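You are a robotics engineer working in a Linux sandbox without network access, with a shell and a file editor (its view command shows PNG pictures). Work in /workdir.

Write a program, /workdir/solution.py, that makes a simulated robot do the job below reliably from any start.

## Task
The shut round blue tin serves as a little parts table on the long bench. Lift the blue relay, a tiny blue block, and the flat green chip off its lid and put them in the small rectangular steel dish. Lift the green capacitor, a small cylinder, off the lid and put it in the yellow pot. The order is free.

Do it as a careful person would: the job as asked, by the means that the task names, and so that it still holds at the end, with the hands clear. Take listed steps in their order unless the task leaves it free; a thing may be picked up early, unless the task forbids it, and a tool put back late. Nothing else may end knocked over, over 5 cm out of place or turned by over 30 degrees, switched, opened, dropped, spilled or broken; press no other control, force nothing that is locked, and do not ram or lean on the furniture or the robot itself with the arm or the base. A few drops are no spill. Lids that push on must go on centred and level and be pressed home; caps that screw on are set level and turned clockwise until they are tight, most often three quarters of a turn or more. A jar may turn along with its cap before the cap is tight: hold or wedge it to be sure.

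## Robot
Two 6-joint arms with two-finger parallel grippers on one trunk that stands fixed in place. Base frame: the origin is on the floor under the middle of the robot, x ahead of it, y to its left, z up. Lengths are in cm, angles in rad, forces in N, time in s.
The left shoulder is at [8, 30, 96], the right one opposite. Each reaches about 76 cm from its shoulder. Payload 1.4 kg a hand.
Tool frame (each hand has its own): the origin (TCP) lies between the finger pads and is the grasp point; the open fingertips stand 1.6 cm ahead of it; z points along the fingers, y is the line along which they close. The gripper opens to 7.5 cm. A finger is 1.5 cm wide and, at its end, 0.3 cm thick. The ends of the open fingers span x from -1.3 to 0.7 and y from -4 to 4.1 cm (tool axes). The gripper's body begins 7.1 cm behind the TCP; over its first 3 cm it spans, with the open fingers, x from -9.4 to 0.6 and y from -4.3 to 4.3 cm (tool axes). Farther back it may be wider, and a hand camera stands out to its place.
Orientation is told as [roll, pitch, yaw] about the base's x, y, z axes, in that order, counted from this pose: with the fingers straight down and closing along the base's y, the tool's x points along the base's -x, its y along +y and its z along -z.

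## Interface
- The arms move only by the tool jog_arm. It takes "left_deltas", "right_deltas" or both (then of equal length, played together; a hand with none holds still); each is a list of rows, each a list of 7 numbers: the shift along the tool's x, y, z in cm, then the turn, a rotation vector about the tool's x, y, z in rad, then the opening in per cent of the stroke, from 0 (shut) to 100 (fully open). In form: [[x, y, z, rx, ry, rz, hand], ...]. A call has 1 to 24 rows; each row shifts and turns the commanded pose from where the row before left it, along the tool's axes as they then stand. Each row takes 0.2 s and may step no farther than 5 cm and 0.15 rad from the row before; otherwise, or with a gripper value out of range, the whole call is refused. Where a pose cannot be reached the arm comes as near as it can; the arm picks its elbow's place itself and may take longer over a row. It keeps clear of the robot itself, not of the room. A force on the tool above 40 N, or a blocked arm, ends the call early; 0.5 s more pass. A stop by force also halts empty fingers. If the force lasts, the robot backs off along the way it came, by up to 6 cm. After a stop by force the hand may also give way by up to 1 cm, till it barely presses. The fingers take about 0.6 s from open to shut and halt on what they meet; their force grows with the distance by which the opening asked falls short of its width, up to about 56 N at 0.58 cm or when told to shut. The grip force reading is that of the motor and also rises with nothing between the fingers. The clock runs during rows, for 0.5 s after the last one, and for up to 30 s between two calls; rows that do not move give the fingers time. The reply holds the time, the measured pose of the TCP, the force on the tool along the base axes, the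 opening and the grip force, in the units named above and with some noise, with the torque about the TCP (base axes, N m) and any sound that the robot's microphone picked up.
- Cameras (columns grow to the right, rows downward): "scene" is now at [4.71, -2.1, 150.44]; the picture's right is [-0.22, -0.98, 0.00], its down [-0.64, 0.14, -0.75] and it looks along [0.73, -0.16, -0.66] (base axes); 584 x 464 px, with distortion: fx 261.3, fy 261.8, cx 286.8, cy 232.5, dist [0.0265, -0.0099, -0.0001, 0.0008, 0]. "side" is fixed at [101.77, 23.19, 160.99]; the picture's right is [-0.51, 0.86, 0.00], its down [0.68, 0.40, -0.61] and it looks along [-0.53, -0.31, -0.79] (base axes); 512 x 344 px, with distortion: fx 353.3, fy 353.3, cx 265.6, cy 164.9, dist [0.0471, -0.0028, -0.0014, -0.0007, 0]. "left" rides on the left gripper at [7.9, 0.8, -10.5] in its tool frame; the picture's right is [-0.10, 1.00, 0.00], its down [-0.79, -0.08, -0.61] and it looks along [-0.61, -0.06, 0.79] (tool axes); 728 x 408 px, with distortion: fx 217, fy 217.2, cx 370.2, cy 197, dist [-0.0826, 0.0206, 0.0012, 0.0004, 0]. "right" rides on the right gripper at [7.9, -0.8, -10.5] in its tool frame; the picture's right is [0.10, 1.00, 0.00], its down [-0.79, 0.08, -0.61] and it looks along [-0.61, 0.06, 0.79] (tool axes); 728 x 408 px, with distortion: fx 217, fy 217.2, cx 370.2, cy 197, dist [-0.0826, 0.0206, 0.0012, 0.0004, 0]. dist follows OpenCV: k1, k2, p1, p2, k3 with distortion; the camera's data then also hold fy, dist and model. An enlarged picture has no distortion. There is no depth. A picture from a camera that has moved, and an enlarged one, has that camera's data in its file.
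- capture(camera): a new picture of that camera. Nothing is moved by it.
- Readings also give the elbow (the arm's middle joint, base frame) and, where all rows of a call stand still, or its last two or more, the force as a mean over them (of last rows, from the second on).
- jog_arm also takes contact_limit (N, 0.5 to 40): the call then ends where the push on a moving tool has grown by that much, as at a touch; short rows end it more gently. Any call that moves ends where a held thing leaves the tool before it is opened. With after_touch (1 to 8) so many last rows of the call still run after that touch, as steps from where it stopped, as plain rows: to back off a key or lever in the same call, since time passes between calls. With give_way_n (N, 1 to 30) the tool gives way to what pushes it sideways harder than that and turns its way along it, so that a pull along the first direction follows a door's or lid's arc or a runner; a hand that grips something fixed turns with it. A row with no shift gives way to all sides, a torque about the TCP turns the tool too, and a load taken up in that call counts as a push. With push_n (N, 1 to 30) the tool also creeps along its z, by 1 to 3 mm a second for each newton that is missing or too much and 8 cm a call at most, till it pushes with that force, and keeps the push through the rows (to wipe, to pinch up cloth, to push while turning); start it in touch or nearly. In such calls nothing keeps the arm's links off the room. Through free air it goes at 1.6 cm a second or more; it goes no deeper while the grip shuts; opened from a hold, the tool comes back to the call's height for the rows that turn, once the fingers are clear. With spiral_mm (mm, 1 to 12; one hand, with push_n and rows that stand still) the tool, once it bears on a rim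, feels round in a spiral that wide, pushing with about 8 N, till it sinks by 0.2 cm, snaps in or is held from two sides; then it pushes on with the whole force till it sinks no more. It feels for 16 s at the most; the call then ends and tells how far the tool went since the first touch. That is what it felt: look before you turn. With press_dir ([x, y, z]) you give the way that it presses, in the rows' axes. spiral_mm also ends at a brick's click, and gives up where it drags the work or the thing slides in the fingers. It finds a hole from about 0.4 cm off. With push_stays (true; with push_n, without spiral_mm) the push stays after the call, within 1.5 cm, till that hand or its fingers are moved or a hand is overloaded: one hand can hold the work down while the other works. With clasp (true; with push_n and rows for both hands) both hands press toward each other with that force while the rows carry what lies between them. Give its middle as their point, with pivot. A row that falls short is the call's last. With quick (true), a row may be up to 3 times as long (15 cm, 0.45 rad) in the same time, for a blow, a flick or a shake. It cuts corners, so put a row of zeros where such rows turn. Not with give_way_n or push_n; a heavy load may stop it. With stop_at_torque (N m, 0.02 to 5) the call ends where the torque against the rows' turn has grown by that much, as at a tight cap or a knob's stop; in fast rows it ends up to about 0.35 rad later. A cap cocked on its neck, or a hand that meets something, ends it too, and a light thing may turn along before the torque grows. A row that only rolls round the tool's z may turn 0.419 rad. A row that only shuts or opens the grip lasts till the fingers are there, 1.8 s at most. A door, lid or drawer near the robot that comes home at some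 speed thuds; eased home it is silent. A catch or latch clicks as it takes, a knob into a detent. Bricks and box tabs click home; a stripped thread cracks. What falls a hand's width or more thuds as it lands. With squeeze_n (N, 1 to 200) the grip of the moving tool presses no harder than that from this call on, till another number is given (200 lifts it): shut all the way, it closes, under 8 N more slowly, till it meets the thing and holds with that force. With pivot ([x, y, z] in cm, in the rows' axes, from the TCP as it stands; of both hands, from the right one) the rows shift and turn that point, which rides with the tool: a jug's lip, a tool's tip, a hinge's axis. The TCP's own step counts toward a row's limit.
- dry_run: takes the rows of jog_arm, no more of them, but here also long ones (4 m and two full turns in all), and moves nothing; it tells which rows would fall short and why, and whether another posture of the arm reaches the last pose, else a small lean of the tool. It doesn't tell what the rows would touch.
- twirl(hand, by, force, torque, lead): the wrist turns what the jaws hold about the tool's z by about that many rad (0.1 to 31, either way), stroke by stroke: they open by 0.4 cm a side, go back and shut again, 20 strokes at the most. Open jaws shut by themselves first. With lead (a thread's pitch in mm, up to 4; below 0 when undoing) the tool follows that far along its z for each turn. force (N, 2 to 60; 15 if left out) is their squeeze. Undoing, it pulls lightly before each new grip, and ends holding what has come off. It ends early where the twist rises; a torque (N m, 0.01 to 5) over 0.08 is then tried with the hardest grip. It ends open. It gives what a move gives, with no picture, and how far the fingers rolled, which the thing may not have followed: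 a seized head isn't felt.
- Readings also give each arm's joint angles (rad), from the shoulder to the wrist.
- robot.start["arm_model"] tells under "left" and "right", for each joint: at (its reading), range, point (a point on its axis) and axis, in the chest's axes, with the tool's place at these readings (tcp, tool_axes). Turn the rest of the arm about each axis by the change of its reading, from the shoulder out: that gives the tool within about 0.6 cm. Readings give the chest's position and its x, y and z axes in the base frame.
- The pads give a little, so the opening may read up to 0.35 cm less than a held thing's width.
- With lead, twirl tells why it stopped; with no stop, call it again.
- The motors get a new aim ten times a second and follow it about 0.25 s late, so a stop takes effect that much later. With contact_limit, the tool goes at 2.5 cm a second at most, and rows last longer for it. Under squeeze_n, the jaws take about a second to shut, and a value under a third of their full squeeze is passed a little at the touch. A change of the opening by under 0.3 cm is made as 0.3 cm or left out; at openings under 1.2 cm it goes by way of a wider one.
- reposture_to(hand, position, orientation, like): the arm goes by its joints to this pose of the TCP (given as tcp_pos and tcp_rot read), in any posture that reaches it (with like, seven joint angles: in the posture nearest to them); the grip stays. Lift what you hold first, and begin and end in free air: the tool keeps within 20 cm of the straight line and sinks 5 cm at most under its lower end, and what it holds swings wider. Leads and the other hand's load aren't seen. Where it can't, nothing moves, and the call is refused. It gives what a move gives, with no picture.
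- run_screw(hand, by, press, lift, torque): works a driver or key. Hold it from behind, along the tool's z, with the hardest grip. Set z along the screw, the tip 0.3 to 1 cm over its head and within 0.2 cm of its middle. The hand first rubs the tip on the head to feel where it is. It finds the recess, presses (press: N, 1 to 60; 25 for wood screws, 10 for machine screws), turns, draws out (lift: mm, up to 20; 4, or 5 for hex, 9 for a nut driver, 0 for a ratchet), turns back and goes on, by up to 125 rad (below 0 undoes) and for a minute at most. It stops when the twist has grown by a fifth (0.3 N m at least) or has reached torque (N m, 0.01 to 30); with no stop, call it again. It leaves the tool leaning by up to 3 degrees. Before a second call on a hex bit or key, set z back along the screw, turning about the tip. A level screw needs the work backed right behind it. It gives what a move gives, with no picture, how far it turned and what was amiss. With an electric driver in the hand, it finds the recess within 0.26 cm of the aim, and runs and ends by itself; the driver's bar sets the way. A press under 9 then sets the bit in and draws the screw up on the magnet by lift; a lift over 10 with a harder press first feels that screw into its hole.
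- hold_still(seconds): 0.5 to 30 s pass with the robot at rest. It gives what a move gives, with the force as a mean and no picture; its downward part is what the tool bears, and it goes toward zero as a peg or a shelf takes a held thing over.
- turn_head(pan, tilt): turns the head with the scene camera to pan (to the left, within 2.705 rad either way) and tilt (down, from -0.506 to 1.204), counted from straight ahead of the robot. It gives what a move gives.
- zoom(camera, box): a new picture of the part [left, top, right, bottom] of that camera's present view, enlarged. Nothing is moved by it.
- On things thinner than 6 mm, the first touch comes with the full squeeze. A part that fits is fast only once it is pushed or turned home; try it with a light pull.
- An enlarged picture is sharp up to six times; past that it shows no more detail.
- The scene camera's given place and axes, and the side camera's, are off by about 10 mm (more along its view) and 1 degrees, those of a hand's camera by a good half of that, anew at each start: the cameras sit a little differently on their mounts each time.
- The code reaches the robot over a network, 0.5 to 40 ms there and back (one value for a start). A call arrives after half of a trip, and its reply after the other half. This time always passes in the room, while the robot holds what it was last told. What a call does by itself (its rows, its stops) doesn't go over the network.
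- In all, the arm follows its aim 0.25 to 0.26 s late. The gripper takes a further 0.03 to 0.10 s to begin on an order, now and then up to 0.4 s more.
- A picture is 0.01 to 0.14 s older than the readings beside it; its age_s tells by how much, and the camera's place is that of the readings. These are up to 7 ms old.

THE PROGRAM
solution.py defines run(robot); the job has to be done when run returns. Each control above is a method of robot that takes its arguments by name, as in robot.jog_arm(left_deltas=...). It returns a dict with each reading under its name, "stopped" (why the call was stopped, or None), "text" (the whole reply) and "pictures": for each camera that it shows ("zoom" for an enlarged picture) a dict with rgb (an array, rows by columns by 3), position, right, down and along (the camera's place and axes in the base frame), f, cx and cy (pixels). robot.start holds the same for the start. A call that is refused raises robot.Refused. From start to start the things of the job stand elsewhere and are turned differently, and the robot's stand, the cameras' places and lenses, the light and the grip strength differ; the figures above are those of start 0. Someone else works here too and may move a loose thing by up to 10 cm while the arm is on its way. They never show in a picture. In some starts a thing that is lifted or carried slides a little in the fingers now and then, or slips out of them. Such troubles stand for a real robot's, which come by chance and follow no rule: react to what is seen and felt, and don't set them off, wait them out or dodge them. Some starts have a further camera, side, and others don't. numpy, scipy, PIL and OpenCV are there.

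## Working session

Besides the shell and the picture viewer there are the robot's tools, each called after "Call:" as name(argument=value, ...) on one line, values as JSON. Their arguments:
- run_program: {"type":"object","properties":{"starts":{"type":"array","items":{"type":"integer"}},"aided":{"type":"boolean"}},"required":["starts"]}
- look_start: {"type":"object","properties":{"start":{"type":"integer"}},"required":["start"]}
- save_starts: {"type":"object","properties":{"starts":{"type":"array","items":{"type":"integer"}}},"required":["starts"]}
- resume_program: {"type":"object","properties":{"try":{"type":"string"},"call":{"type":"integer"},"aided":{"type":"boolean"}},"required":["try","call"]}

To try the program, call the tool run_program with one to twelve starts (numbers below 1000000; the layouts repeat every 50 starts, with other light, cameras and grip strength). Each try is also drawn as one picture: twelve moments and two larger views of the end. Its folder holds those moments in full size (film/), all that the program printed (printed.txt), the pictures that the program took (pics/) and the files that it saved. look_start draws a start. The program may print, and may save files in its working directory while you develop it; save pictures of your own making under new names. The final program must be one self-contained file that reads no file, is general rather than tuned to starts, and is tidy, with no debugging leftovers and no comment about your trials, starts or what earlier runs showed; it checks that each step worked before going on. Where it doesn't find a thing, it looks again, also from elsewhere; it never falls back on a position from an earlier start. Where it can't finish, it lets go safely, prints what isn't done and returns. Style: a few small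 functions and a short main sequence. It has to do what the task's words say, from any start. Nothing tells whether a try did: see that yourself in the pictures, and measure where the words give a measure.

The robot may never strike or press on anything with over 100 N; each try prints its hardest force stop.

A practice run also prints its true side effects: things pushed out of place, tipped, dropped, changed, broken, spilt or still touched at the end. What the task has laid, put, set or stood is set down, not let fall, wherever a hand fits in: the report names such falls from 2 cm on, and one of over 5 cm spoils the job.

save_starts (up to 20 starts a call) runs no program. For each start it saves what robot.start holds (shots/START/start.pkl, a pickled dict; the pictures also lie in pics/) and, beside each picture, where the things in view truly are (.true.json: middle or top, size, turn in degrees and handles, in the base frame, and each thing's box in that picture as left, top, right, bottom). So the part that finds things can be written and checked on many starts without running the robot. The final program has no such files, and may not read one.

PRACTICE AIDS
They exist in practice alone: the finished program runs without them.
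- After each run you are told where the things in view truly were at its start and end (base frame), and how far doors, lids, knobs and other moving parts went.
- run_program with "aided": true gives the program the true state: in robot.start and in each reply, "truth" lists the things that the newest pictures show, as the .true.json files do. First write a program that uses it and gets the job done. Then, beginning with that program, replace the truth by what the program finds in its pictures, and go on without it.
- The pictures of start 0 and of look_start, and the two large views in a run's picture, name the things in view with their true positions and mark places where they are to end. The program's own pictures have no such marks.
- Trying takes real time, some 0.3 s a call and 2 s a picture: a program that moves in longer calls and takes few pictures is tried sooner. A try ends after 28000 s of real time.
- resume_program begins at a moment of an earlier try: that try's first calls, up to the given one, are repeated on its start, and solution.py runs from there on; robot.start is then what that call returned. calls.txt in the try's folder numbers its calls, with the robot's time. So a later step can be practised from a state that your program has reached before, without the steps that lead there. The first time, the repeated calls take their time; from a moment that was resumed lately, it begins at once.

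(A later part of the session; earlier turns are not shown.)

Call:
run_program(starts=[0,4,5,8,9,10,11,12,13,16], aided=true)

```text
start 0: the program ran to its end; ended at 50 s after 56 calls; force stops 0; side effects: none; picture: runs/008_start0/film.png
truly, at the start (base frame, cm): bulged capacitor middle [50.9, -3.9, 88.2], turned 180.0 degrees; yellow pot middle [67.0, -23.4, 83.0], turned -103.0 degrees; relay middle [48.7, 4.0, 87.8], turned -180.0 degrees; screw dish middle [67.1, 19.5, 78.9], turned -65.0 degrees; memory chip middle [55.0, 7.8, 87.3], turned -180.0 degrees; lid middle [55.0, 1.0, 86.8], turned -180.0 degrees; biscuit tin middle [55.0, 1.0, 82.2], turned -180.0 degrees; power board middle [74.0, -48.0, 81.3], turned -87.0 degrees; timing board middle [63.0, -66.0, 80.6], turned -85.0 degrees
truly, at the end (base frame, cm): bulged capacitor middle [50.9, -3.9, 88.2], turned 180.0 degrees; yellow pot middle [67.0, -23.4, 83.0], turned -103.0 degrees; relay middle [48.7, 4.0, 87.8], turned -180.0 degrees; screw dish middle [67.1, 19.5, 78.9], turned -65.0 degrees; memory chip middle [55.0, 7.8, 87.3], turned -180.0 degrees; lid middle [55.0, 1.0, 86.8], turned -180.0 degrees; biscuit tin middle [55.0, 1.0, 82.2], turned -180.0 degrees
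[]

start 4: the program ran to its end; ended at 51 s after 56 calls; force stops 0; side effects: none; picture: runs/008_start4/film.png
truly, at the start (base frame, cm): bulged capacitor middle [50.9, -8.9, 88.2], turned 180.0 degrees; yellow pot middle [74.3, -22.7, 83.0], turned -107.0 degrees; relay middle [48.7, -1.0, 87.8], turned -180.0 degrees; screw dish middle [68.3, 19.4, 78.9], turned 90.0 degrees; memory chip middle [55.0, 2.8, 87.3], turned -180.0 degrees; lid middle [55.0, -4.0, 86.8], turned -180.0 degrees; biscuit tin middle [55.0, -4.0, 82.2], turned -180.0 degrees; power board middle [74.0, -53.0, 81.3], turned -87.0 degrees
truly, at the end (base frame, cm): bulged capacitor middle [50.9, -8.9, 88.2], turned 180.0 degrees; yellow pot middle [74.3, -22.7, 83.0], turned -107.0 degrees; relay middle [47.9, -4.0, 87.8], turned -178.0 degrees; screw dish middle [68.3, 19.4, 78.9], turned 90.0 degrees; memory chip middle [55.0, 2.8, 87.3], turned -180.0 degrees; lid middle [55.0, -4.0, 86.8], turned -180.0 degrees; biscuit tin middle [55.0, -4.0, 82.2], turned -180.0 degrees
[]

start 5: the program ran to its end; ended at 48 s after 56 calls; force stops 0; side effects: none; picture: runs/008_start5/film.png
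truly, at the start (base frame, cm): bulged capacitor middle [50.9, -3.9, 88.2], turned 180.0 degrees; yellow pot middle [72.3, -13.1, 83.0], turned 150.0 degrees; relay middle [48.7, 4.0, 87.8], turned -180.0 degrees; screw dish middle [60.9, 22.6, 78.9], turned 29.0 degrees; memory chip middle [55.0, 7.8, 87.3], turned -180.0 degrees; lid middle [55.0, 1.0, 86.8], turned -180.0 degrees; biscuit tin middle [55.0, 1.0, 82.2], turned -180.0 degrees; power board middle [74.0, -48.0, 81.3], turned -87.0 degrees; timing board middle [63.0, -66.0, 80.6], turned -85.0 degrees
truly, at the end (base frame, cm): bulged capacitor middle [50.9, -3.9, 88.2], turned 180.0 degrees; yellow pot middle [72.3, -13.1, 83.0], turned 150.0 degrees; relay middle [48.7, 4.0, 87.8], turned -180.0 degrees; screw dish middle [60.9, 22.6, 78.9], turned 29.0 degrees; memory chip middle [55.0, 7.8, 87.3], turned -180.0 degrees; lid middle [55.0, 1.0, 86.8], turned -180.0 degrees; biscuit tin middle [55.0, 1.0, 82.2], turned -180.0 degrees
[]

start 8: the program ran to its end; ended at 47 s after 53 calls; force stops 0; side effects: none; picture: runs/008_start8/film.png
truly, at the start (base frame, cm): bulged capacitor middle [50.9, -8.9, 88.2], turned 180.0 degrees; yellow pot middle [71.5, -24.2, 83.0], turned -139.0 degrees; relay middle [48.7, -1.0, 87.8], turned -180.0 degrees; screw dish middle [55.8, 12.4, 78.9], turned 89.0 degrees; memory chip middle [55.0, 2.8, 87.3], turned -180.0 degrees; lid middle [55.0, -4.0, 86.8], turned -180.0 degrees; biscuit tin middle [55.0, -4.0, 82.2], turned -180.0 degrees; power board middle [74.0, -53.0, 81.3], turned -87.0 degrees
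truly, at the end (base frame, cm): bulged capacitor middle [50.9, -8.9, 88.2], turned 180.0 degrees; yellow pot middle [71.5, -24.2, 83.0], turned -139.0 degrees; relay middle [48.7, -1.0, 87.8], turned -180.0 degrees; screw dish middle [55.8, 12.4, 78.9], turned 89.0 degrees; memory chip middle [55.0, 2.8, 87.3], turned -180.0 degrees; lid middle [55.0, -4.0, 86.8], turned -180.0 degrees; biscuit tin middle [55.0, -4.0, 82.2], turned -180.0 degrees
[]

start 9: the program ran to its end; ended at 46 s after 56 calls; force stops 0; side effects: none; picture: runs/008_start9/film.png
truly, at the start (base frame, cm): bulged capacitor middle [50.9, -3.9, 88.2], turned 180.0 degrees; yellow pot middle [55.3, -24.5, 83.0], turned 1.0 degrees; relay middle [48.7, 4.0, 87.8], turned -180.0 degrees; screw dish middle [49.5, 23.9, 78.9], turned 153.0 degrees; memory chip middle [55.0, 7.8, 87.3], turned -180.0 degrees; lid middle [55.0, 1.0, 86.8], turned -180.0 degrees; biscuit tin middle [55.0, 1.0, 82.2], turned -180.0 degrees; power board middle [74.0, -48.0, 81.3], turned -87.0 degrees; timing board middle [63.0, -66.0, 80.6], turned -85.0 degrees
truly, at the end (base frame, cm): bulged capacitor middle [50.9, -3.9, 88.2], turned 180.0 degrees; yellow pot middle [55.3, -24.5, 83.0], turned 1.0 degrees; relay middle [48.7, 4.0, 87.8], turned -180.0 degrees; screw dish middle [49.5, 23.9, 78.9], turned 153.0 degrees; memory chip middle [55.0, 7.8, 87.3], turned -180.0 degrees; lid middle [55.0, 1.0, 86.8], turned -180.0 degrees; biscuit tin middle [55.0, 1.0, 82.2], turned -180.0 degrees
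[]

start 10: the program ran to its end; ended at 46 s after 56 calls; force stops 0; side effects: none; picture: runs/008_start10/film.png
truly, at the start (base frame, cm): bulged capacitor middle [45.9, -8.9, 88.2], turned 180.0 degrees; yellow pot middle [60.8, -21.8, 83.0], turned 59.0 degrees; relay middle [43.7, -1.0, 87.8], turned -180.0 degrees; screw dish middle [46.1, 17.5, 78.9], turned -112.0 degrees; memory chip middle [50.0, 2.8, 87.3], turned -180.0 degrees; lid middle [50.0, -4.0, 86.8], turned -180.0 degrees; biscuit tin middle [50.0, -4.0, 82.2], turned -180.0 degrees; power board middle [69.0, -53.0, 81.3], turned -87.0 degrees
truly, at the end (base frame, cm): bulged capacitor middle [45.9, -8.9, 88.2], turned 180.0 degrees; yellow pot middle [60.8, -21.8, 83.0], turned 59.0 degrees; relay middle [43.7, -1.0, 87.8], turned -180.0 degrees; screw dish middle [46.1, 17.5, 78.9], turned -112.0 degrees; memory chip middle [50.0, 2.8, 87.3], turned -180.0 degrees; lid middle [50.0, -4.0, 86.8], turned -180.0 degrees; biscuit tin middle [50.0, -4.0, 82.2], turned -180.0 degrees; power board middle [69.0, -53.0, 81.3], turned -87.0 degrees
[]

start 11: the program ran to its end; ended at 45 s after 53 calls; force stops 0; side effects: spare relay was dragged, not carried; picture: runs/008_start11/film.png
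truly, at the start (base frame, cm): bulged capacitor middle [50.9, -8.9, 88.2], turned 180.0 degrees; yellow pot middle [66.3, -20.5, 83.0], turned -159.0 degrees; relay middle [48.7, -1.0, 87.8], turned -180.0 degrees; screw dish middle [53.4, 12.8, 78.9], turned -22.0 degrees; memory chip middle [55.0, 2.8, 87.3], turned -180.0 degrees; lid middle [55.0, -4.0, 86.8], turned -180.0 degrees; biscuit tin middle [55.0, -4.0, 82.2], turned -180.0 degrees; power board middle [74.0, -53.0, 81.3], turned -87.0 degrees
truly, at the end (base frame, cm): bulged capacitor middle [50.9, -8.9, 88.2], turned 180.0 degrees; yellow pot middle [66.3, -20.5, 83.0], turned -159.0 degrees; relay middle [48.2, -4.1, 87.8], turned -172.0 degrees; screw dish middle [53.4, 12.8, 78.9], turned -22.0 degrees; memory chip middle [55.0, 2.8, 87.3], turned -180.0 degrees; lid middle [55.0, -4.0, 86.8], turned -180.0 degrees; biscuit tin middle [55.0, -4.0, 82.2], turned -180.0 degrees
[]

start 12: the program ran to its end; ended at 47 s after 56 calls; force stops 0; side effects: none; picture: runs/008_start12/film.png
truly, at the start (base frame, cm): bulged capacitor middle [40.9, -3.9, 88.2], turned 180.0 degrees; yellow pot middle [62.5, -14.0, 83.0], turned -44.0 degrees; relay middle [38.7, 4.0, 87.8], turned -180.0 degrees; screw dish middle [40.2, 24.3, 78.9], turned -110.0 degrees; memory chip middle [45.0, 7.8, 87.3], turned -180.0 degrees; lid middle [45.0, 1.0, 86.8], turned -180.0 degrees; biscuit tin middle [45.0, 1.0, 82.2], turned -180.0 degrees; power board middle [64.0, -48.0, 81.3], turned -87.0 degrees; timing board middle [53.0, -66.0, 80.6], turned -85.0 degrees
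truly, at the end (base frame, cm): bulged capacitor middle [40.9, -3.9, 88.2], turned 180.0 degrees; yellow pot middle [62.5, -14.0, 83.0], turned -44.0 degrees; relay middle [38.7, 4.0, 87.8], turned -180.0 degrees; screw dish middle [40.2, 24.3, 78.9], turned -110.0 degrees; memory chip middle [45.0, 7.8, 87.3], turned -180.0 degrees; power board middle [64.0, -48.0, 81.3], turned -87.0 degrees; lid middle [45.0, 1.0, 86.8], turned -180.0 degrees; biscuit tin middle [45.0, 1.0, 82.2], turned -180.0 degrees; timing board middle [53.0, -66.0, 80.6], turned -85.0 degrees
[]

start 13: the program ran to its end; ended at 46 s after 56 calls; force stops 0; side effects: none; picture: runs/008_start13/film.png
truly, at the start (base frame, cm): bulged capacitor middle [50.9, -3.9, 88.2], turned 180.0 degrees; yellow pot middle [52.4, -24.7, 83.0], turned 112.0 degrees; relay middle [48.7, 4.0, 87.8], turned -180.0 degrees; screw dish middle [55.7, 24.6, 78.9], turned -63.0 degrees; memory chip middle [55.0, 7.8, 87.3], turned -180.0 degrees; lid middle [55.0, 1.0, 86.8], turned -180.0 degrees; biscuit tin middle [55.0, 1.0, 82.2], turned -180.0 degrees; power board middle [74.0, -48.0, 81.3], turned -87.0 degrees; timing board middle [63.0, -66.0, 80.6], turned -85.0 degrees
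truly, at the end (base frame, cm): bulged capacitor middle [50.9, -3.9, 88.2], turned 180.0 degrees; yellow pot middle [52.4, -24.7, 83.0], turned 112.0 degrees; relay middle [48.7, 4.0, 87.8], turned -180.0 degrees; screw dish middle [55.7, 24.6, 78.9], turned -63.0 degrees; memory chip middle [55.0, 7.8, 87.3], turned -180.0 degrees; lid middle [55.0, 1.0, 86.8], turned -180.0 degrees; biscuit tin middle [55.0, 1.0, 82.2], turned -180.0 degrees
[]

start 16: the program ran to its end; ended at 45 s after 56 calls; force stops 0; side effects: bulged cap was dragged, not carried; picture: runs/008_start16/film.png
truly, at the start (base frame, cm): bulged capacitor middle [50.9, -3.9, 88.2], turned 180.0 degrees; yellow pot middle [50.3, -22.4, 83.0], turned -27.0 degrees; relay middle [48.7, 4.0, 87.8], turned -180.0 degrees; screw dish middle [49.1, 20.5, 78.9], turned -1.0 degrees; memory chip middle [55.0, 7.8, 87.3], turned -180.0 degrees; lid middle [55.0, 1.0, 86.8], turned -180.0 degrees; biscuit tin middle [55.0, 1.0, 82.2], turned -180.0 degrees; power board middle [74.0, -48.0, 81.3], turned -87.0 degrees; timing board middle [63.0, -66.0, 80.6], turned -85.0 degrees
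truly, at the end (base frame, cm): bulged capacitor middle [57.9, -6.3, 88.1], turned -134.0 degrees; yellow pot middle [50.3, -22.4, 83.0], turned -27.0 degrees; relay middle [48.7, 4.0, 87.8], turned -180.0 degrees; screw dish middle [49.1, 20.5, 78.9], turned -1.0 degrees; memory chip middle [55.0, 7.8, 87.3], turned -180.0 degrees; lid middle [55.0, 1.0, 86.8], turned -180.0 degrees; biscuit tin middle [55.0, 1.0, 82.2], turned -180.0 degrees
[]
```

```bash
cd /workdir; ls; cat collect.py
```

```text
ana1.py
ana2.py
base.py
collect.py
crop.py
geo.py
kin.py
mont.py
pics
runs
shots
show.py
solution.py
start0
survey.py
trk.py
v
import numpy as np, pickle
from scipy.spatial.transform import Rotation
UP=np.array([0,0,1.]);DOWN=np.diag([-1.,1,-1]);TIP=np.array([0.6,0,1.6])
def turn(v): return Rotation.from_rotvec(v).as_matrix()
def orientation(h,t): return turn(UP*np.radians(h))@turn([0,-np.radians(t),0])@DOWN
def unit(v): return v/np.linalg.norm(v)
LOG=[]
class Hand:
    def __init__(s,robot,side):
        s.robot,s.side,s.reply=robot,side,robot.start
        s.aim=s.reading();s.opening=7.5
        pic=robot.start['pictures'][side];p,R=s.aim
        s.mount=R.T@(pic['position']-p),R.T@np.column_stack([pic['right'],pic['down'],pic['along']])
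        m=robot.start['arm_model'][side];P=np.array(m['point'])+robot.start['chest position'];a=np.array(m['axis'][6])
        c=P[6]+a*((P[5]-P[6])@a)
        s.base=np.r_[P[0][:2],P[1][2]];s.links=[np.linalg.norm(u-v) for u,v in((s.base,P[1]),(P[1],P[3]),(P[3],P[4]),(P[4],c))]
        s.off=R.T@(p-c)
    def reading(s):
        R=Rotation.from_euler('xyz',s.reply[s.side+'_tcp_rot']).as_matrix()@DOWN
        return s.reply[s.side+'_tcp_pos']+R@TIP,R
    def slack(s,tip,R):
        o,u,f,w=s.links
        c=tip-R@s.off-s.base;out=unit(c*[1,1,0]);z=R[:,2]
        pitch=np.arctan2(z[2],z@out)
        r,h=c@out-o-w*np.cos(pitch),c[2]-w*np.sin(pitch);span=np.hypot(r,h)
        bend=np.arctan2(h,r)-np.arccos(min(1,(span**2+f*f-u*u)/(2*span*f)))-pitch
        roll=np.arccos(np.clip(R[:,0]@(out*np.sin(pitch)-UP*np.cos(pitch)),-1,1))
        return min(u+f-span,15*(1.75-bend),15*(2.05-roll))
    def radial(s,p): return np.degrees(np.arctan2(*(p-s.base)[1::-1]))
    def lean(s,tips,h,lo=20):
        for t in range(lo,70):
            if min(s.slack(np.array(p),orientation(h,t)) for p in tips)>1.5: return orientation(h,t)
    def move(s,tip=None,R=None,opening=None,step=2.5,**k):
        p0,R0=s.aim;tip=p0 if tip is None else np.array(tip,float);R=R0 if R is None else R
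        if opening is not None: s.opening=opening
        w=Rotation.from_matrix(R0.T@R).as_rotvec()
        n=int(max(1,np.ceil(np.linalg.norm(tip-p0)/step),np.ceil(np.linalg.norm(w)/0.1)))
        rows=[];pc,Rc=p0-R0@TIP,R0
        for i in range(1,n+1):
            Rn=R0@turn(w*i/n);pn=p0+(tip-p0)*i/n-Rn@TIP
            rows.append([float(x) for x in(*(Rc.T@(pn-pc)),*(w/n),s.opening/0.075)]);pc,Rc=pn,Rn
        for i in range(0,n,24):
            s.reply=s.robot.jog_arm(**{s.side+'_deltas':rows[i:i+24]},**k)
            if s.reply['stopped'] or 'out of reach' in s.reply['text']: print('PROBLEM',s.reply['stopped'],[l for l in s.reply['text'].split('\n') if 'reach' in l])
        s.aim=tip,R
    def snap(s,tag,c=None,half=None):
        p,R=s.reading()
        v=zoom(s.robot,s.side,p+R@s.mount[0],R@s.mount[1],c,half)
        LOG.append((tag,dict(v,read=(p,R),side=s.side,gap=s.reply[s.side+'_finger_gap'])))
def zoom(robot,cam,pos,R,c,half):
    L=robot.start['pictures'][cam];H,W=L['rgb'].shape[:2]
    if c is None: box=[0,0,W,H]
    else:
        q=(np.array(c)-pos)@R;m=np.array([L['cx'],L['cy']])+L['f']*q[:2]/q[2];h=L['f']*half/q[2]
        box=[float(x) for x in(*np.clip(m-h,0,[W-20,H-20]),*np.clip(m+h,20,[W,H]))]
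    return robot.zoom(camera=cam,box=box)
def run(robot):
    LOG.append(('start',robot.start))
    T={t['name']:np.array(t['centre']) for t in robot.start['truth']}
    H={s:Hand(robot,s) for s in('left','right')}
    for s,h in H.items():
        y=h.base[1]
        h.move([39,y,96],orientation(0,10));h.move([42,y,102],orientation(0,45))
        for g in(7.0,1.5):
            h.move(opening=g);h.snap(f'{s}_tips{g}',h.reading()[0],3.3)
        h.move([36,y*1.15,102],orientation(np.sign(y)*8,20),opening=4.2)
    r=robot.turn_head(pan=0,tilt=0.88);print(list(r['pictures']))
    r=zoom(robot,'scene',None,None,None,None);LOG.append(('head',r));p=r['pictures']['zoom']
    pos,R=p['position'],np.column_stack([p['right'],p['down'],p['along']])
    LOG.append(('head_area',zoom(robot,'scene',pos,R,T['biscuit tin']+[5,0,-4],33)))
    LOG.append(('head_tin',zoom(robot,'scene',pos,R,T['biscuit tin'],14)))
    for s,names in(('left',['relay','memory chip','screw dish']),('right',['bulged capacitor','yellow pot'])):
        h=H[s];first=True
        for n in names:
            p=T[n].copy();p[2]={'screw dish':78.3,'yellow pot':87}.get(n,86.8)
            hd=0 if n in('relay','memory chip') else h.radial(p)
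            R=h.lean([p,p+UP*4],hd)
            if n=='screw dish': h.move(p*[1,1,0]+[-3,0,95],h.lean([p*[1,1,0]+[-3,0,95]],hd))
            for k,d in enumerate(([-2,0,8],[0,0,4.8])):
                if n=='screw dish' and k and np.linalg.norm((p-T['lid'])[:2])<19: continue
                h.move(p+d,R,step=2)
                h.snap(f'{n}{k}_all');h.snap(f'{n}{k}',p+UP*1,4 if n not in('screw dish','yellow pot') else 9)
            h.move(p*[1,1,0]+[-4,0,95],R)
        h.move([36,h.base[1]*1.15,102],orientation(np.sign(h.base[1])*8,20))
    pickle.dump(LOG,open('log.pkl','wb'))
```

```bash
cd /workdir; cat geo.py; cat ana1.py; cat show.py; cat crop.py; ls runs
```

```text
import numpy as np, cv2, pickle
from scipy.spatial.transform import Rotation as Rot
from scipy.optimize import least_squares
np.set_printoptions(precision=2,suppress=True,linewidth=160)
class View:
    def __init__(s,p):
        s.rgb=p['rgb']; s.pos=np.array(p['position'],float)
        s.R=Rot.from_matrix(np.column_stack([p['right'],p['down'],p['along']])).as_matrix()
        s.f=p['f']; s.c=np.array([p['cx'],p['cy']]); s.valid=np.ones(s.rgb.shape[:2],np.uint8)
        if 'dist' in p:
            K=np.array([[p['f'],0,p['cx']],[0,p['fy'],p['cy']],[0,0,1]]);K2=K.copy();K2[1,1]=p['f']
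            s.rgb=cv2.undistort(s.rgb,K,np.array(p['dist']),None,K2); s.valid=cv2.undistort(s.valid*255,K,np.array(p['dist']),None,K2)//255
    def proj(s,P,pos=None,R=None):
        q=(np.asarray(P,float)-(s.pos if pos is None else pos))@(s.R if R is None else R)
        return s.c+s.f*q[...,:2]/np.maximum(q[...,2:],0.5)
    def plane(s,px,z):
        px=np.asarray(px,float);d=np.concatenate([(px-s.c)/s.f,np.ones(px.shape[:-1]+(1,))],-1)@s.R.T
        return s.pos+d*(z-s.pos[2])/d[...,2:]
def rings(prof,n=72):
    a=np.linspace(0,2*np.pi,n,endpoint=False)
    return np.vstack([np.c_[r*np.cos(a),r*np.sin(a),np.full(n,z)] for r,z in prof])
def box(l,w,z0,z1): return np.array([[x*l/2,y*w/2,z] for x in(-1,1) for y in(-1,1) for z in(z0,z1)])
def sdist(px,pts):
    h=px[cv2.convexHull(px.astype(np.float32),returnPoints=False)[:,0]]
    e=np.roll(h,-1,0)-h; n=np.c_[e[:,1],-e[:,0]]; n/=np.linalg.norm(n,axis=1)[:,None]+1e-12
    return (pts@n.T-(h*n).sum(1)).max(1)
def chans(v,s=0.7):
    return cv2.GaussianBlur(v.rgb.astype(np.float32),(0,0),s).transpose(2,0,1)
def blobs(m,mina):
    n,lab,st,cen=cv2.connectedComponentsWithStats(m.astype(np.uint8))
    return [(lab==i) for i in np.argsort(-st[:,4]) if i>0 and st[i,4]>=mina]
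def outline(v,m,hull=2.0):
    c=max(cv2.findContours(m.astype(np.uint8),cv2.RETR_EXTERNAL,cv2.CHAIN_APPROX_NONE)[0],key=len)[:,0].astype(float)
    ok=cv2.erode(v.valid,np.ones((7,7),np.uint8),borderValue=0)[c[:,1].astype(int),c[:,0].astype(int)]>0
    if hull: ok&=sdist(c,c)>-hull
    return c[ok]
from geo import *
import sys
def TINM(a=(10.1,86.45,9.8)): return rings([(a[0],a[1]),(a[0],85.1),(a[2],78)],96)
CAP=rings([(0.73,-1.4),(0.73,1.1),(0.3,1.4)],24)
POT=rings([(3.75,88),(3.5,78)],48)
def masks(v):
    r,g,b=chans(v)
    tin=((b-np.maximum(r,g))>22)&((b-r)/(b+r+10)>0.27)
    grn=(g>1.15*b)&(g>1.3*r)&(g>20)
    yel=(np.minimum(r,g)-b>50)&(b<0.45*g)
    return tin,grn,yel
def near(v,m,P,mina=20):
    c=v.proj(P); bs=blobs(m,mina)
    if not bs: return None
    d=[np.linalg.norm(np.argwhere(b)[:,::-1].mean(0)-c) for b in bs]
    return bs[int(np.argmin(d))]
for s in (2,3,4,7):
    L=pickle.load(open(f'runs/004_start{s}/log.pkl','rb'))
    T={t['name']:t for t in L[0][1]['truth']}
    tin=np.array(T['lid']['centre'])*[1,1,0]; cap=np.array(T['bulged capacitor']['centre'])
    for tag,r in L[1:]:
        if '_g' in tag or tag[-1]=='6': continue
        v=View(list(r['pictures'].values())[0]); mt,mg,my=masks(v)
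        o=outline(v,blobs(mt,100)[0]); cb=near(v,mg,cap)
        cc=np.argwhere(cb)[:,::-1].mean(0)
        tool=Rot.identity()
        if tag!='z_tin':
            sg=1 if 'left' in tag else -1
            C=Rot.from_matrix(np.column_stack([[-0.1*sg,1,0],[-0.79,-0.08*sg,-0.61],[-0.61,-0.06*sg,0.79]])).as_matrix()
            Rt=v.R@C.T; tip=v.pos+Rt@(np.array([0,0,1.6])-[7.9,0.8*sg,-10.5])
        else: tip=tin+[0,0,87];Rt=np.eye(3)
        def pose(x):
            Q=Rot.from_rotvec(x[3:]).as_matrix(); return tip+x[:3]+Q@(v.pos-tip),Q@v.R
        def f(x):
            p,R=pose(x)
            return np.r_[sdist(v.proj(TINM()+tin,p,R),o)+0.4,(v.proj(cap-[0,0,0.2],p,R)-cc)*1.0,x[:3]*0.1]
        x=least_squares(f,np.zeros(6),loss='soft_l1').x
        q=least_squares(f,x,loss='cauchy',f_scale=0.7); x=q.x
        print(s,tag.ljust(7),'tip',tip,'dtip',x[:3],'rot',np.degrees(x[3:]),'in tool',np.degrees(Rt.T@x[3:]),'res %.2f'%np.median(abs(q.fun)),len(o),q.fun[-5:-3])
import pickle,cv2,numpy as np,sys
L=pickle.load(open(sys.argv[1],'rb'))
want=sys.argv[3:]
ims=[]
for tag,r in L:
    for c,p in r.get('pictures',{}).items():
        if not want: print(tag,c,p['rgb'].shape,{k:v for k,v in p.items() if k in('f','cx','cy','fy','dist')})
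        if tag in want:
            im=p['rgb'][:,:,::-1].copy(); cv2.putText(im,tag,(5,20),0,0.7,(0,0,255),2); ims.append(im)
if ims:
    H=max(i.shape[0] for i in ims);W=max(i.shape[1] for i in ims)
    ims=[cv2.copyMakeBorder(i,0,H-i.shape[0],0,W-i.shape[1],0) for i in ims]
    n=min(len(ims),2 if len(ims)<=4 else 3)
    while len(ims)%n: ims.append(ims[0]*0)
    cv2.imwrite(sys.argv[2],np.vstack([np.hstack(ims[i:i+n]) for i in range(0,len(ims),n)]))
import pickle,cv2,sys
L=dict(pickle.load(open(sys.argv[1],'rb')))
p=list(L[sys.argv[2]]['pictures'].values())[0]
x0,y0,x1,y1,k=map(int,sys.argv[3:8])
cv2.imwrite('v/crop.png',cv2.resize(p['rgb'][y0:y1,x0:x1,::-1],None,fx=k,fy=k,interpolation=cv2.INTER_CUBIC))
003_start1
004_start2
004_start3
004_start4
004_start7
005_start3
006_start3
007_start15
007_start4
008_start0
008_start10
008_start11
008_start12
008_start13
008_start16
008_start4
008_start5
008_start8
008_start9
```

```bash
cd /workdir; python show.py runs/008_start11/log.pkl x; python show.py runs/008_start11/log.pkl v/a.png left_tips7.0 left_tips1.5 right_tips7.0 right_tips1.5 head head_area head_tin; python show.py runs/008_start11/log.pkl v/b.png relay0_all relay0 relay1_all relay1 "memory chip0_all" "memory chip0" "memory chip1_all" "memory chip1" "screw dish0_all" "screw dish0" "screw dish1_all" "screw dish1"; python show.py runs/008_start11/log.pkl v/c.png "bulged capacitor0_all" "bulged capacitor0" "bulged capacitor1_all" "bulged capacitor1" "yellow pot0_all" "yellow pot0" "yellow pot1_all" "yellow pot1"
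```

```text
start scene (464, 584, 3) {'f': 275.2, 'cx': 286.8, 'cy': 232.5, 'fy': 275.7, 'dist': array([ 0.0265, -0.0099, -0.0001,  0.0008,  0.    ])}
start right (408, 728, 3) {'f': 217.0, 'cx': 370.2, 'cy': 197.0, 'fy': 217.2, 'dist': array([-0.0826,  0.0206,  0.0012,  0.0004,  0.    ])}
start left (408, 728, 3) {'f': 217.0, 'cx': 370.2, 'cy': 197.0, 'fy': 217.2, 'dist': array([-0.0826,  0.0206,  0.0012,  0.0004,  0.    ])}
start side (344, 512, 3) {'f': 456.5, 'cx': 265.6, 'cy': 164.9, 'fy': 456.5, 'dist': array([ 0.0471, -0.0028, -0.0014, -0.0007,  0.    ])}
left_tips7.0 zoom (409, 728, 3) {'f': 856.0, 'cx': 376.0, 'cy': 302.7}
left_tips1.5 zoom (409, 728, 3) {'f': 856.0, 'cx': 376.0, 'cy': 302.7}
right_tips7.0 zoom (409, 728, 3) {'f': 865.1, 'cx': 357.6, 'cy': 300.8}
right_tips1.5 zoom (409, 728, 3) {'f': 865.1, 'cx': 357.6, 'cy': 300.8}
head zoom (462, 584, 3) {'f': 278.3, 'cx': 288.1, 'cy': 231.4}
head_area zoom (462, 584, 3) {'f': 635.0, 'cx': 264.9, 'cy': 217.4}
head_tin zoom (462, 584, 3) {'f': 1389.4, 'cx': 227.0, 'cy': 177.2}
relay0_all zoom (409, 728, 3) {'f': 204.1, 'cx': 369.2, 'cy': 197.4}
relay0 zoom (409, 728, 3) {'f': 935.8, 'cx': 378.3, 'cy': 570.2}
relay1_all zoom (409, 728, 3) {'f': 204.1, 'cx': 369.2, 'cy': 197.4}
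relay1 zoom (409, 728, 3) {'f': 790.1, 'cx': 378.5, 'cy': 491.6}
memory chip0_all zoom (409, 728, 3) {'f': 204.1, 'cx': 369.2, 'cy': 197.4}
memory chip0 zoom (409, 728, 3) {'f': 925.2, 'cx': 381.5, 'cy': 567.2}
memory chip1_all zoom (409, 728, 3) {'f': 204.1, 'cx': 369.2, 'cy': 197.4}
memory chip1 zoom (409, 728, 3) {'f': 772.7, 'cx': 386.6, 'cy': 472.5}
screw dish0_all zoom (409, 728, 3) {'f': 204.1, 'cx': 369.2, 'cy': 197.4}
screw dish0 zoom (409, 728, 3) {'f': 416.4, 'cx': 352.9, 'cy': 372.0}
bulged capacitor0_all zoom (409, 728, 3) {'f': 204.1, 'cx': 369.2, 'cy': 197.4}
bulged capacitor0 zoom (409, 728, 3) {'f': 955.8, 'cx': 383.5, 'cy': 549.9}
bulged capacitor1_all zoom (409, 728, 3) {'f': 204.1, 'cx': 369.2, 'cy': 197.4}
bulged capacitor1 zoom (409, 728, 3) {'f': 822.4, 'cx': 356.7, 'cy': 454.3}
yellow pot0_all zoom (409, 728, 3) {'f': 204.1, 'cx': 369.2, 'cy': 197.4}
yellow pot0 zoom (409, 728, 3) {'f': 402.6, 'cx': 361.9, 'cy': 395.0}
yellow pot1_all zoom (409, 728, 3) {'f': 204.1, 'cx': 369.2, 'cy': 197.4}
yellow pot1 zoom (409, 728, 3) {'f': 339.8, 'cx': 357.9, 'cy': 334.4}
```

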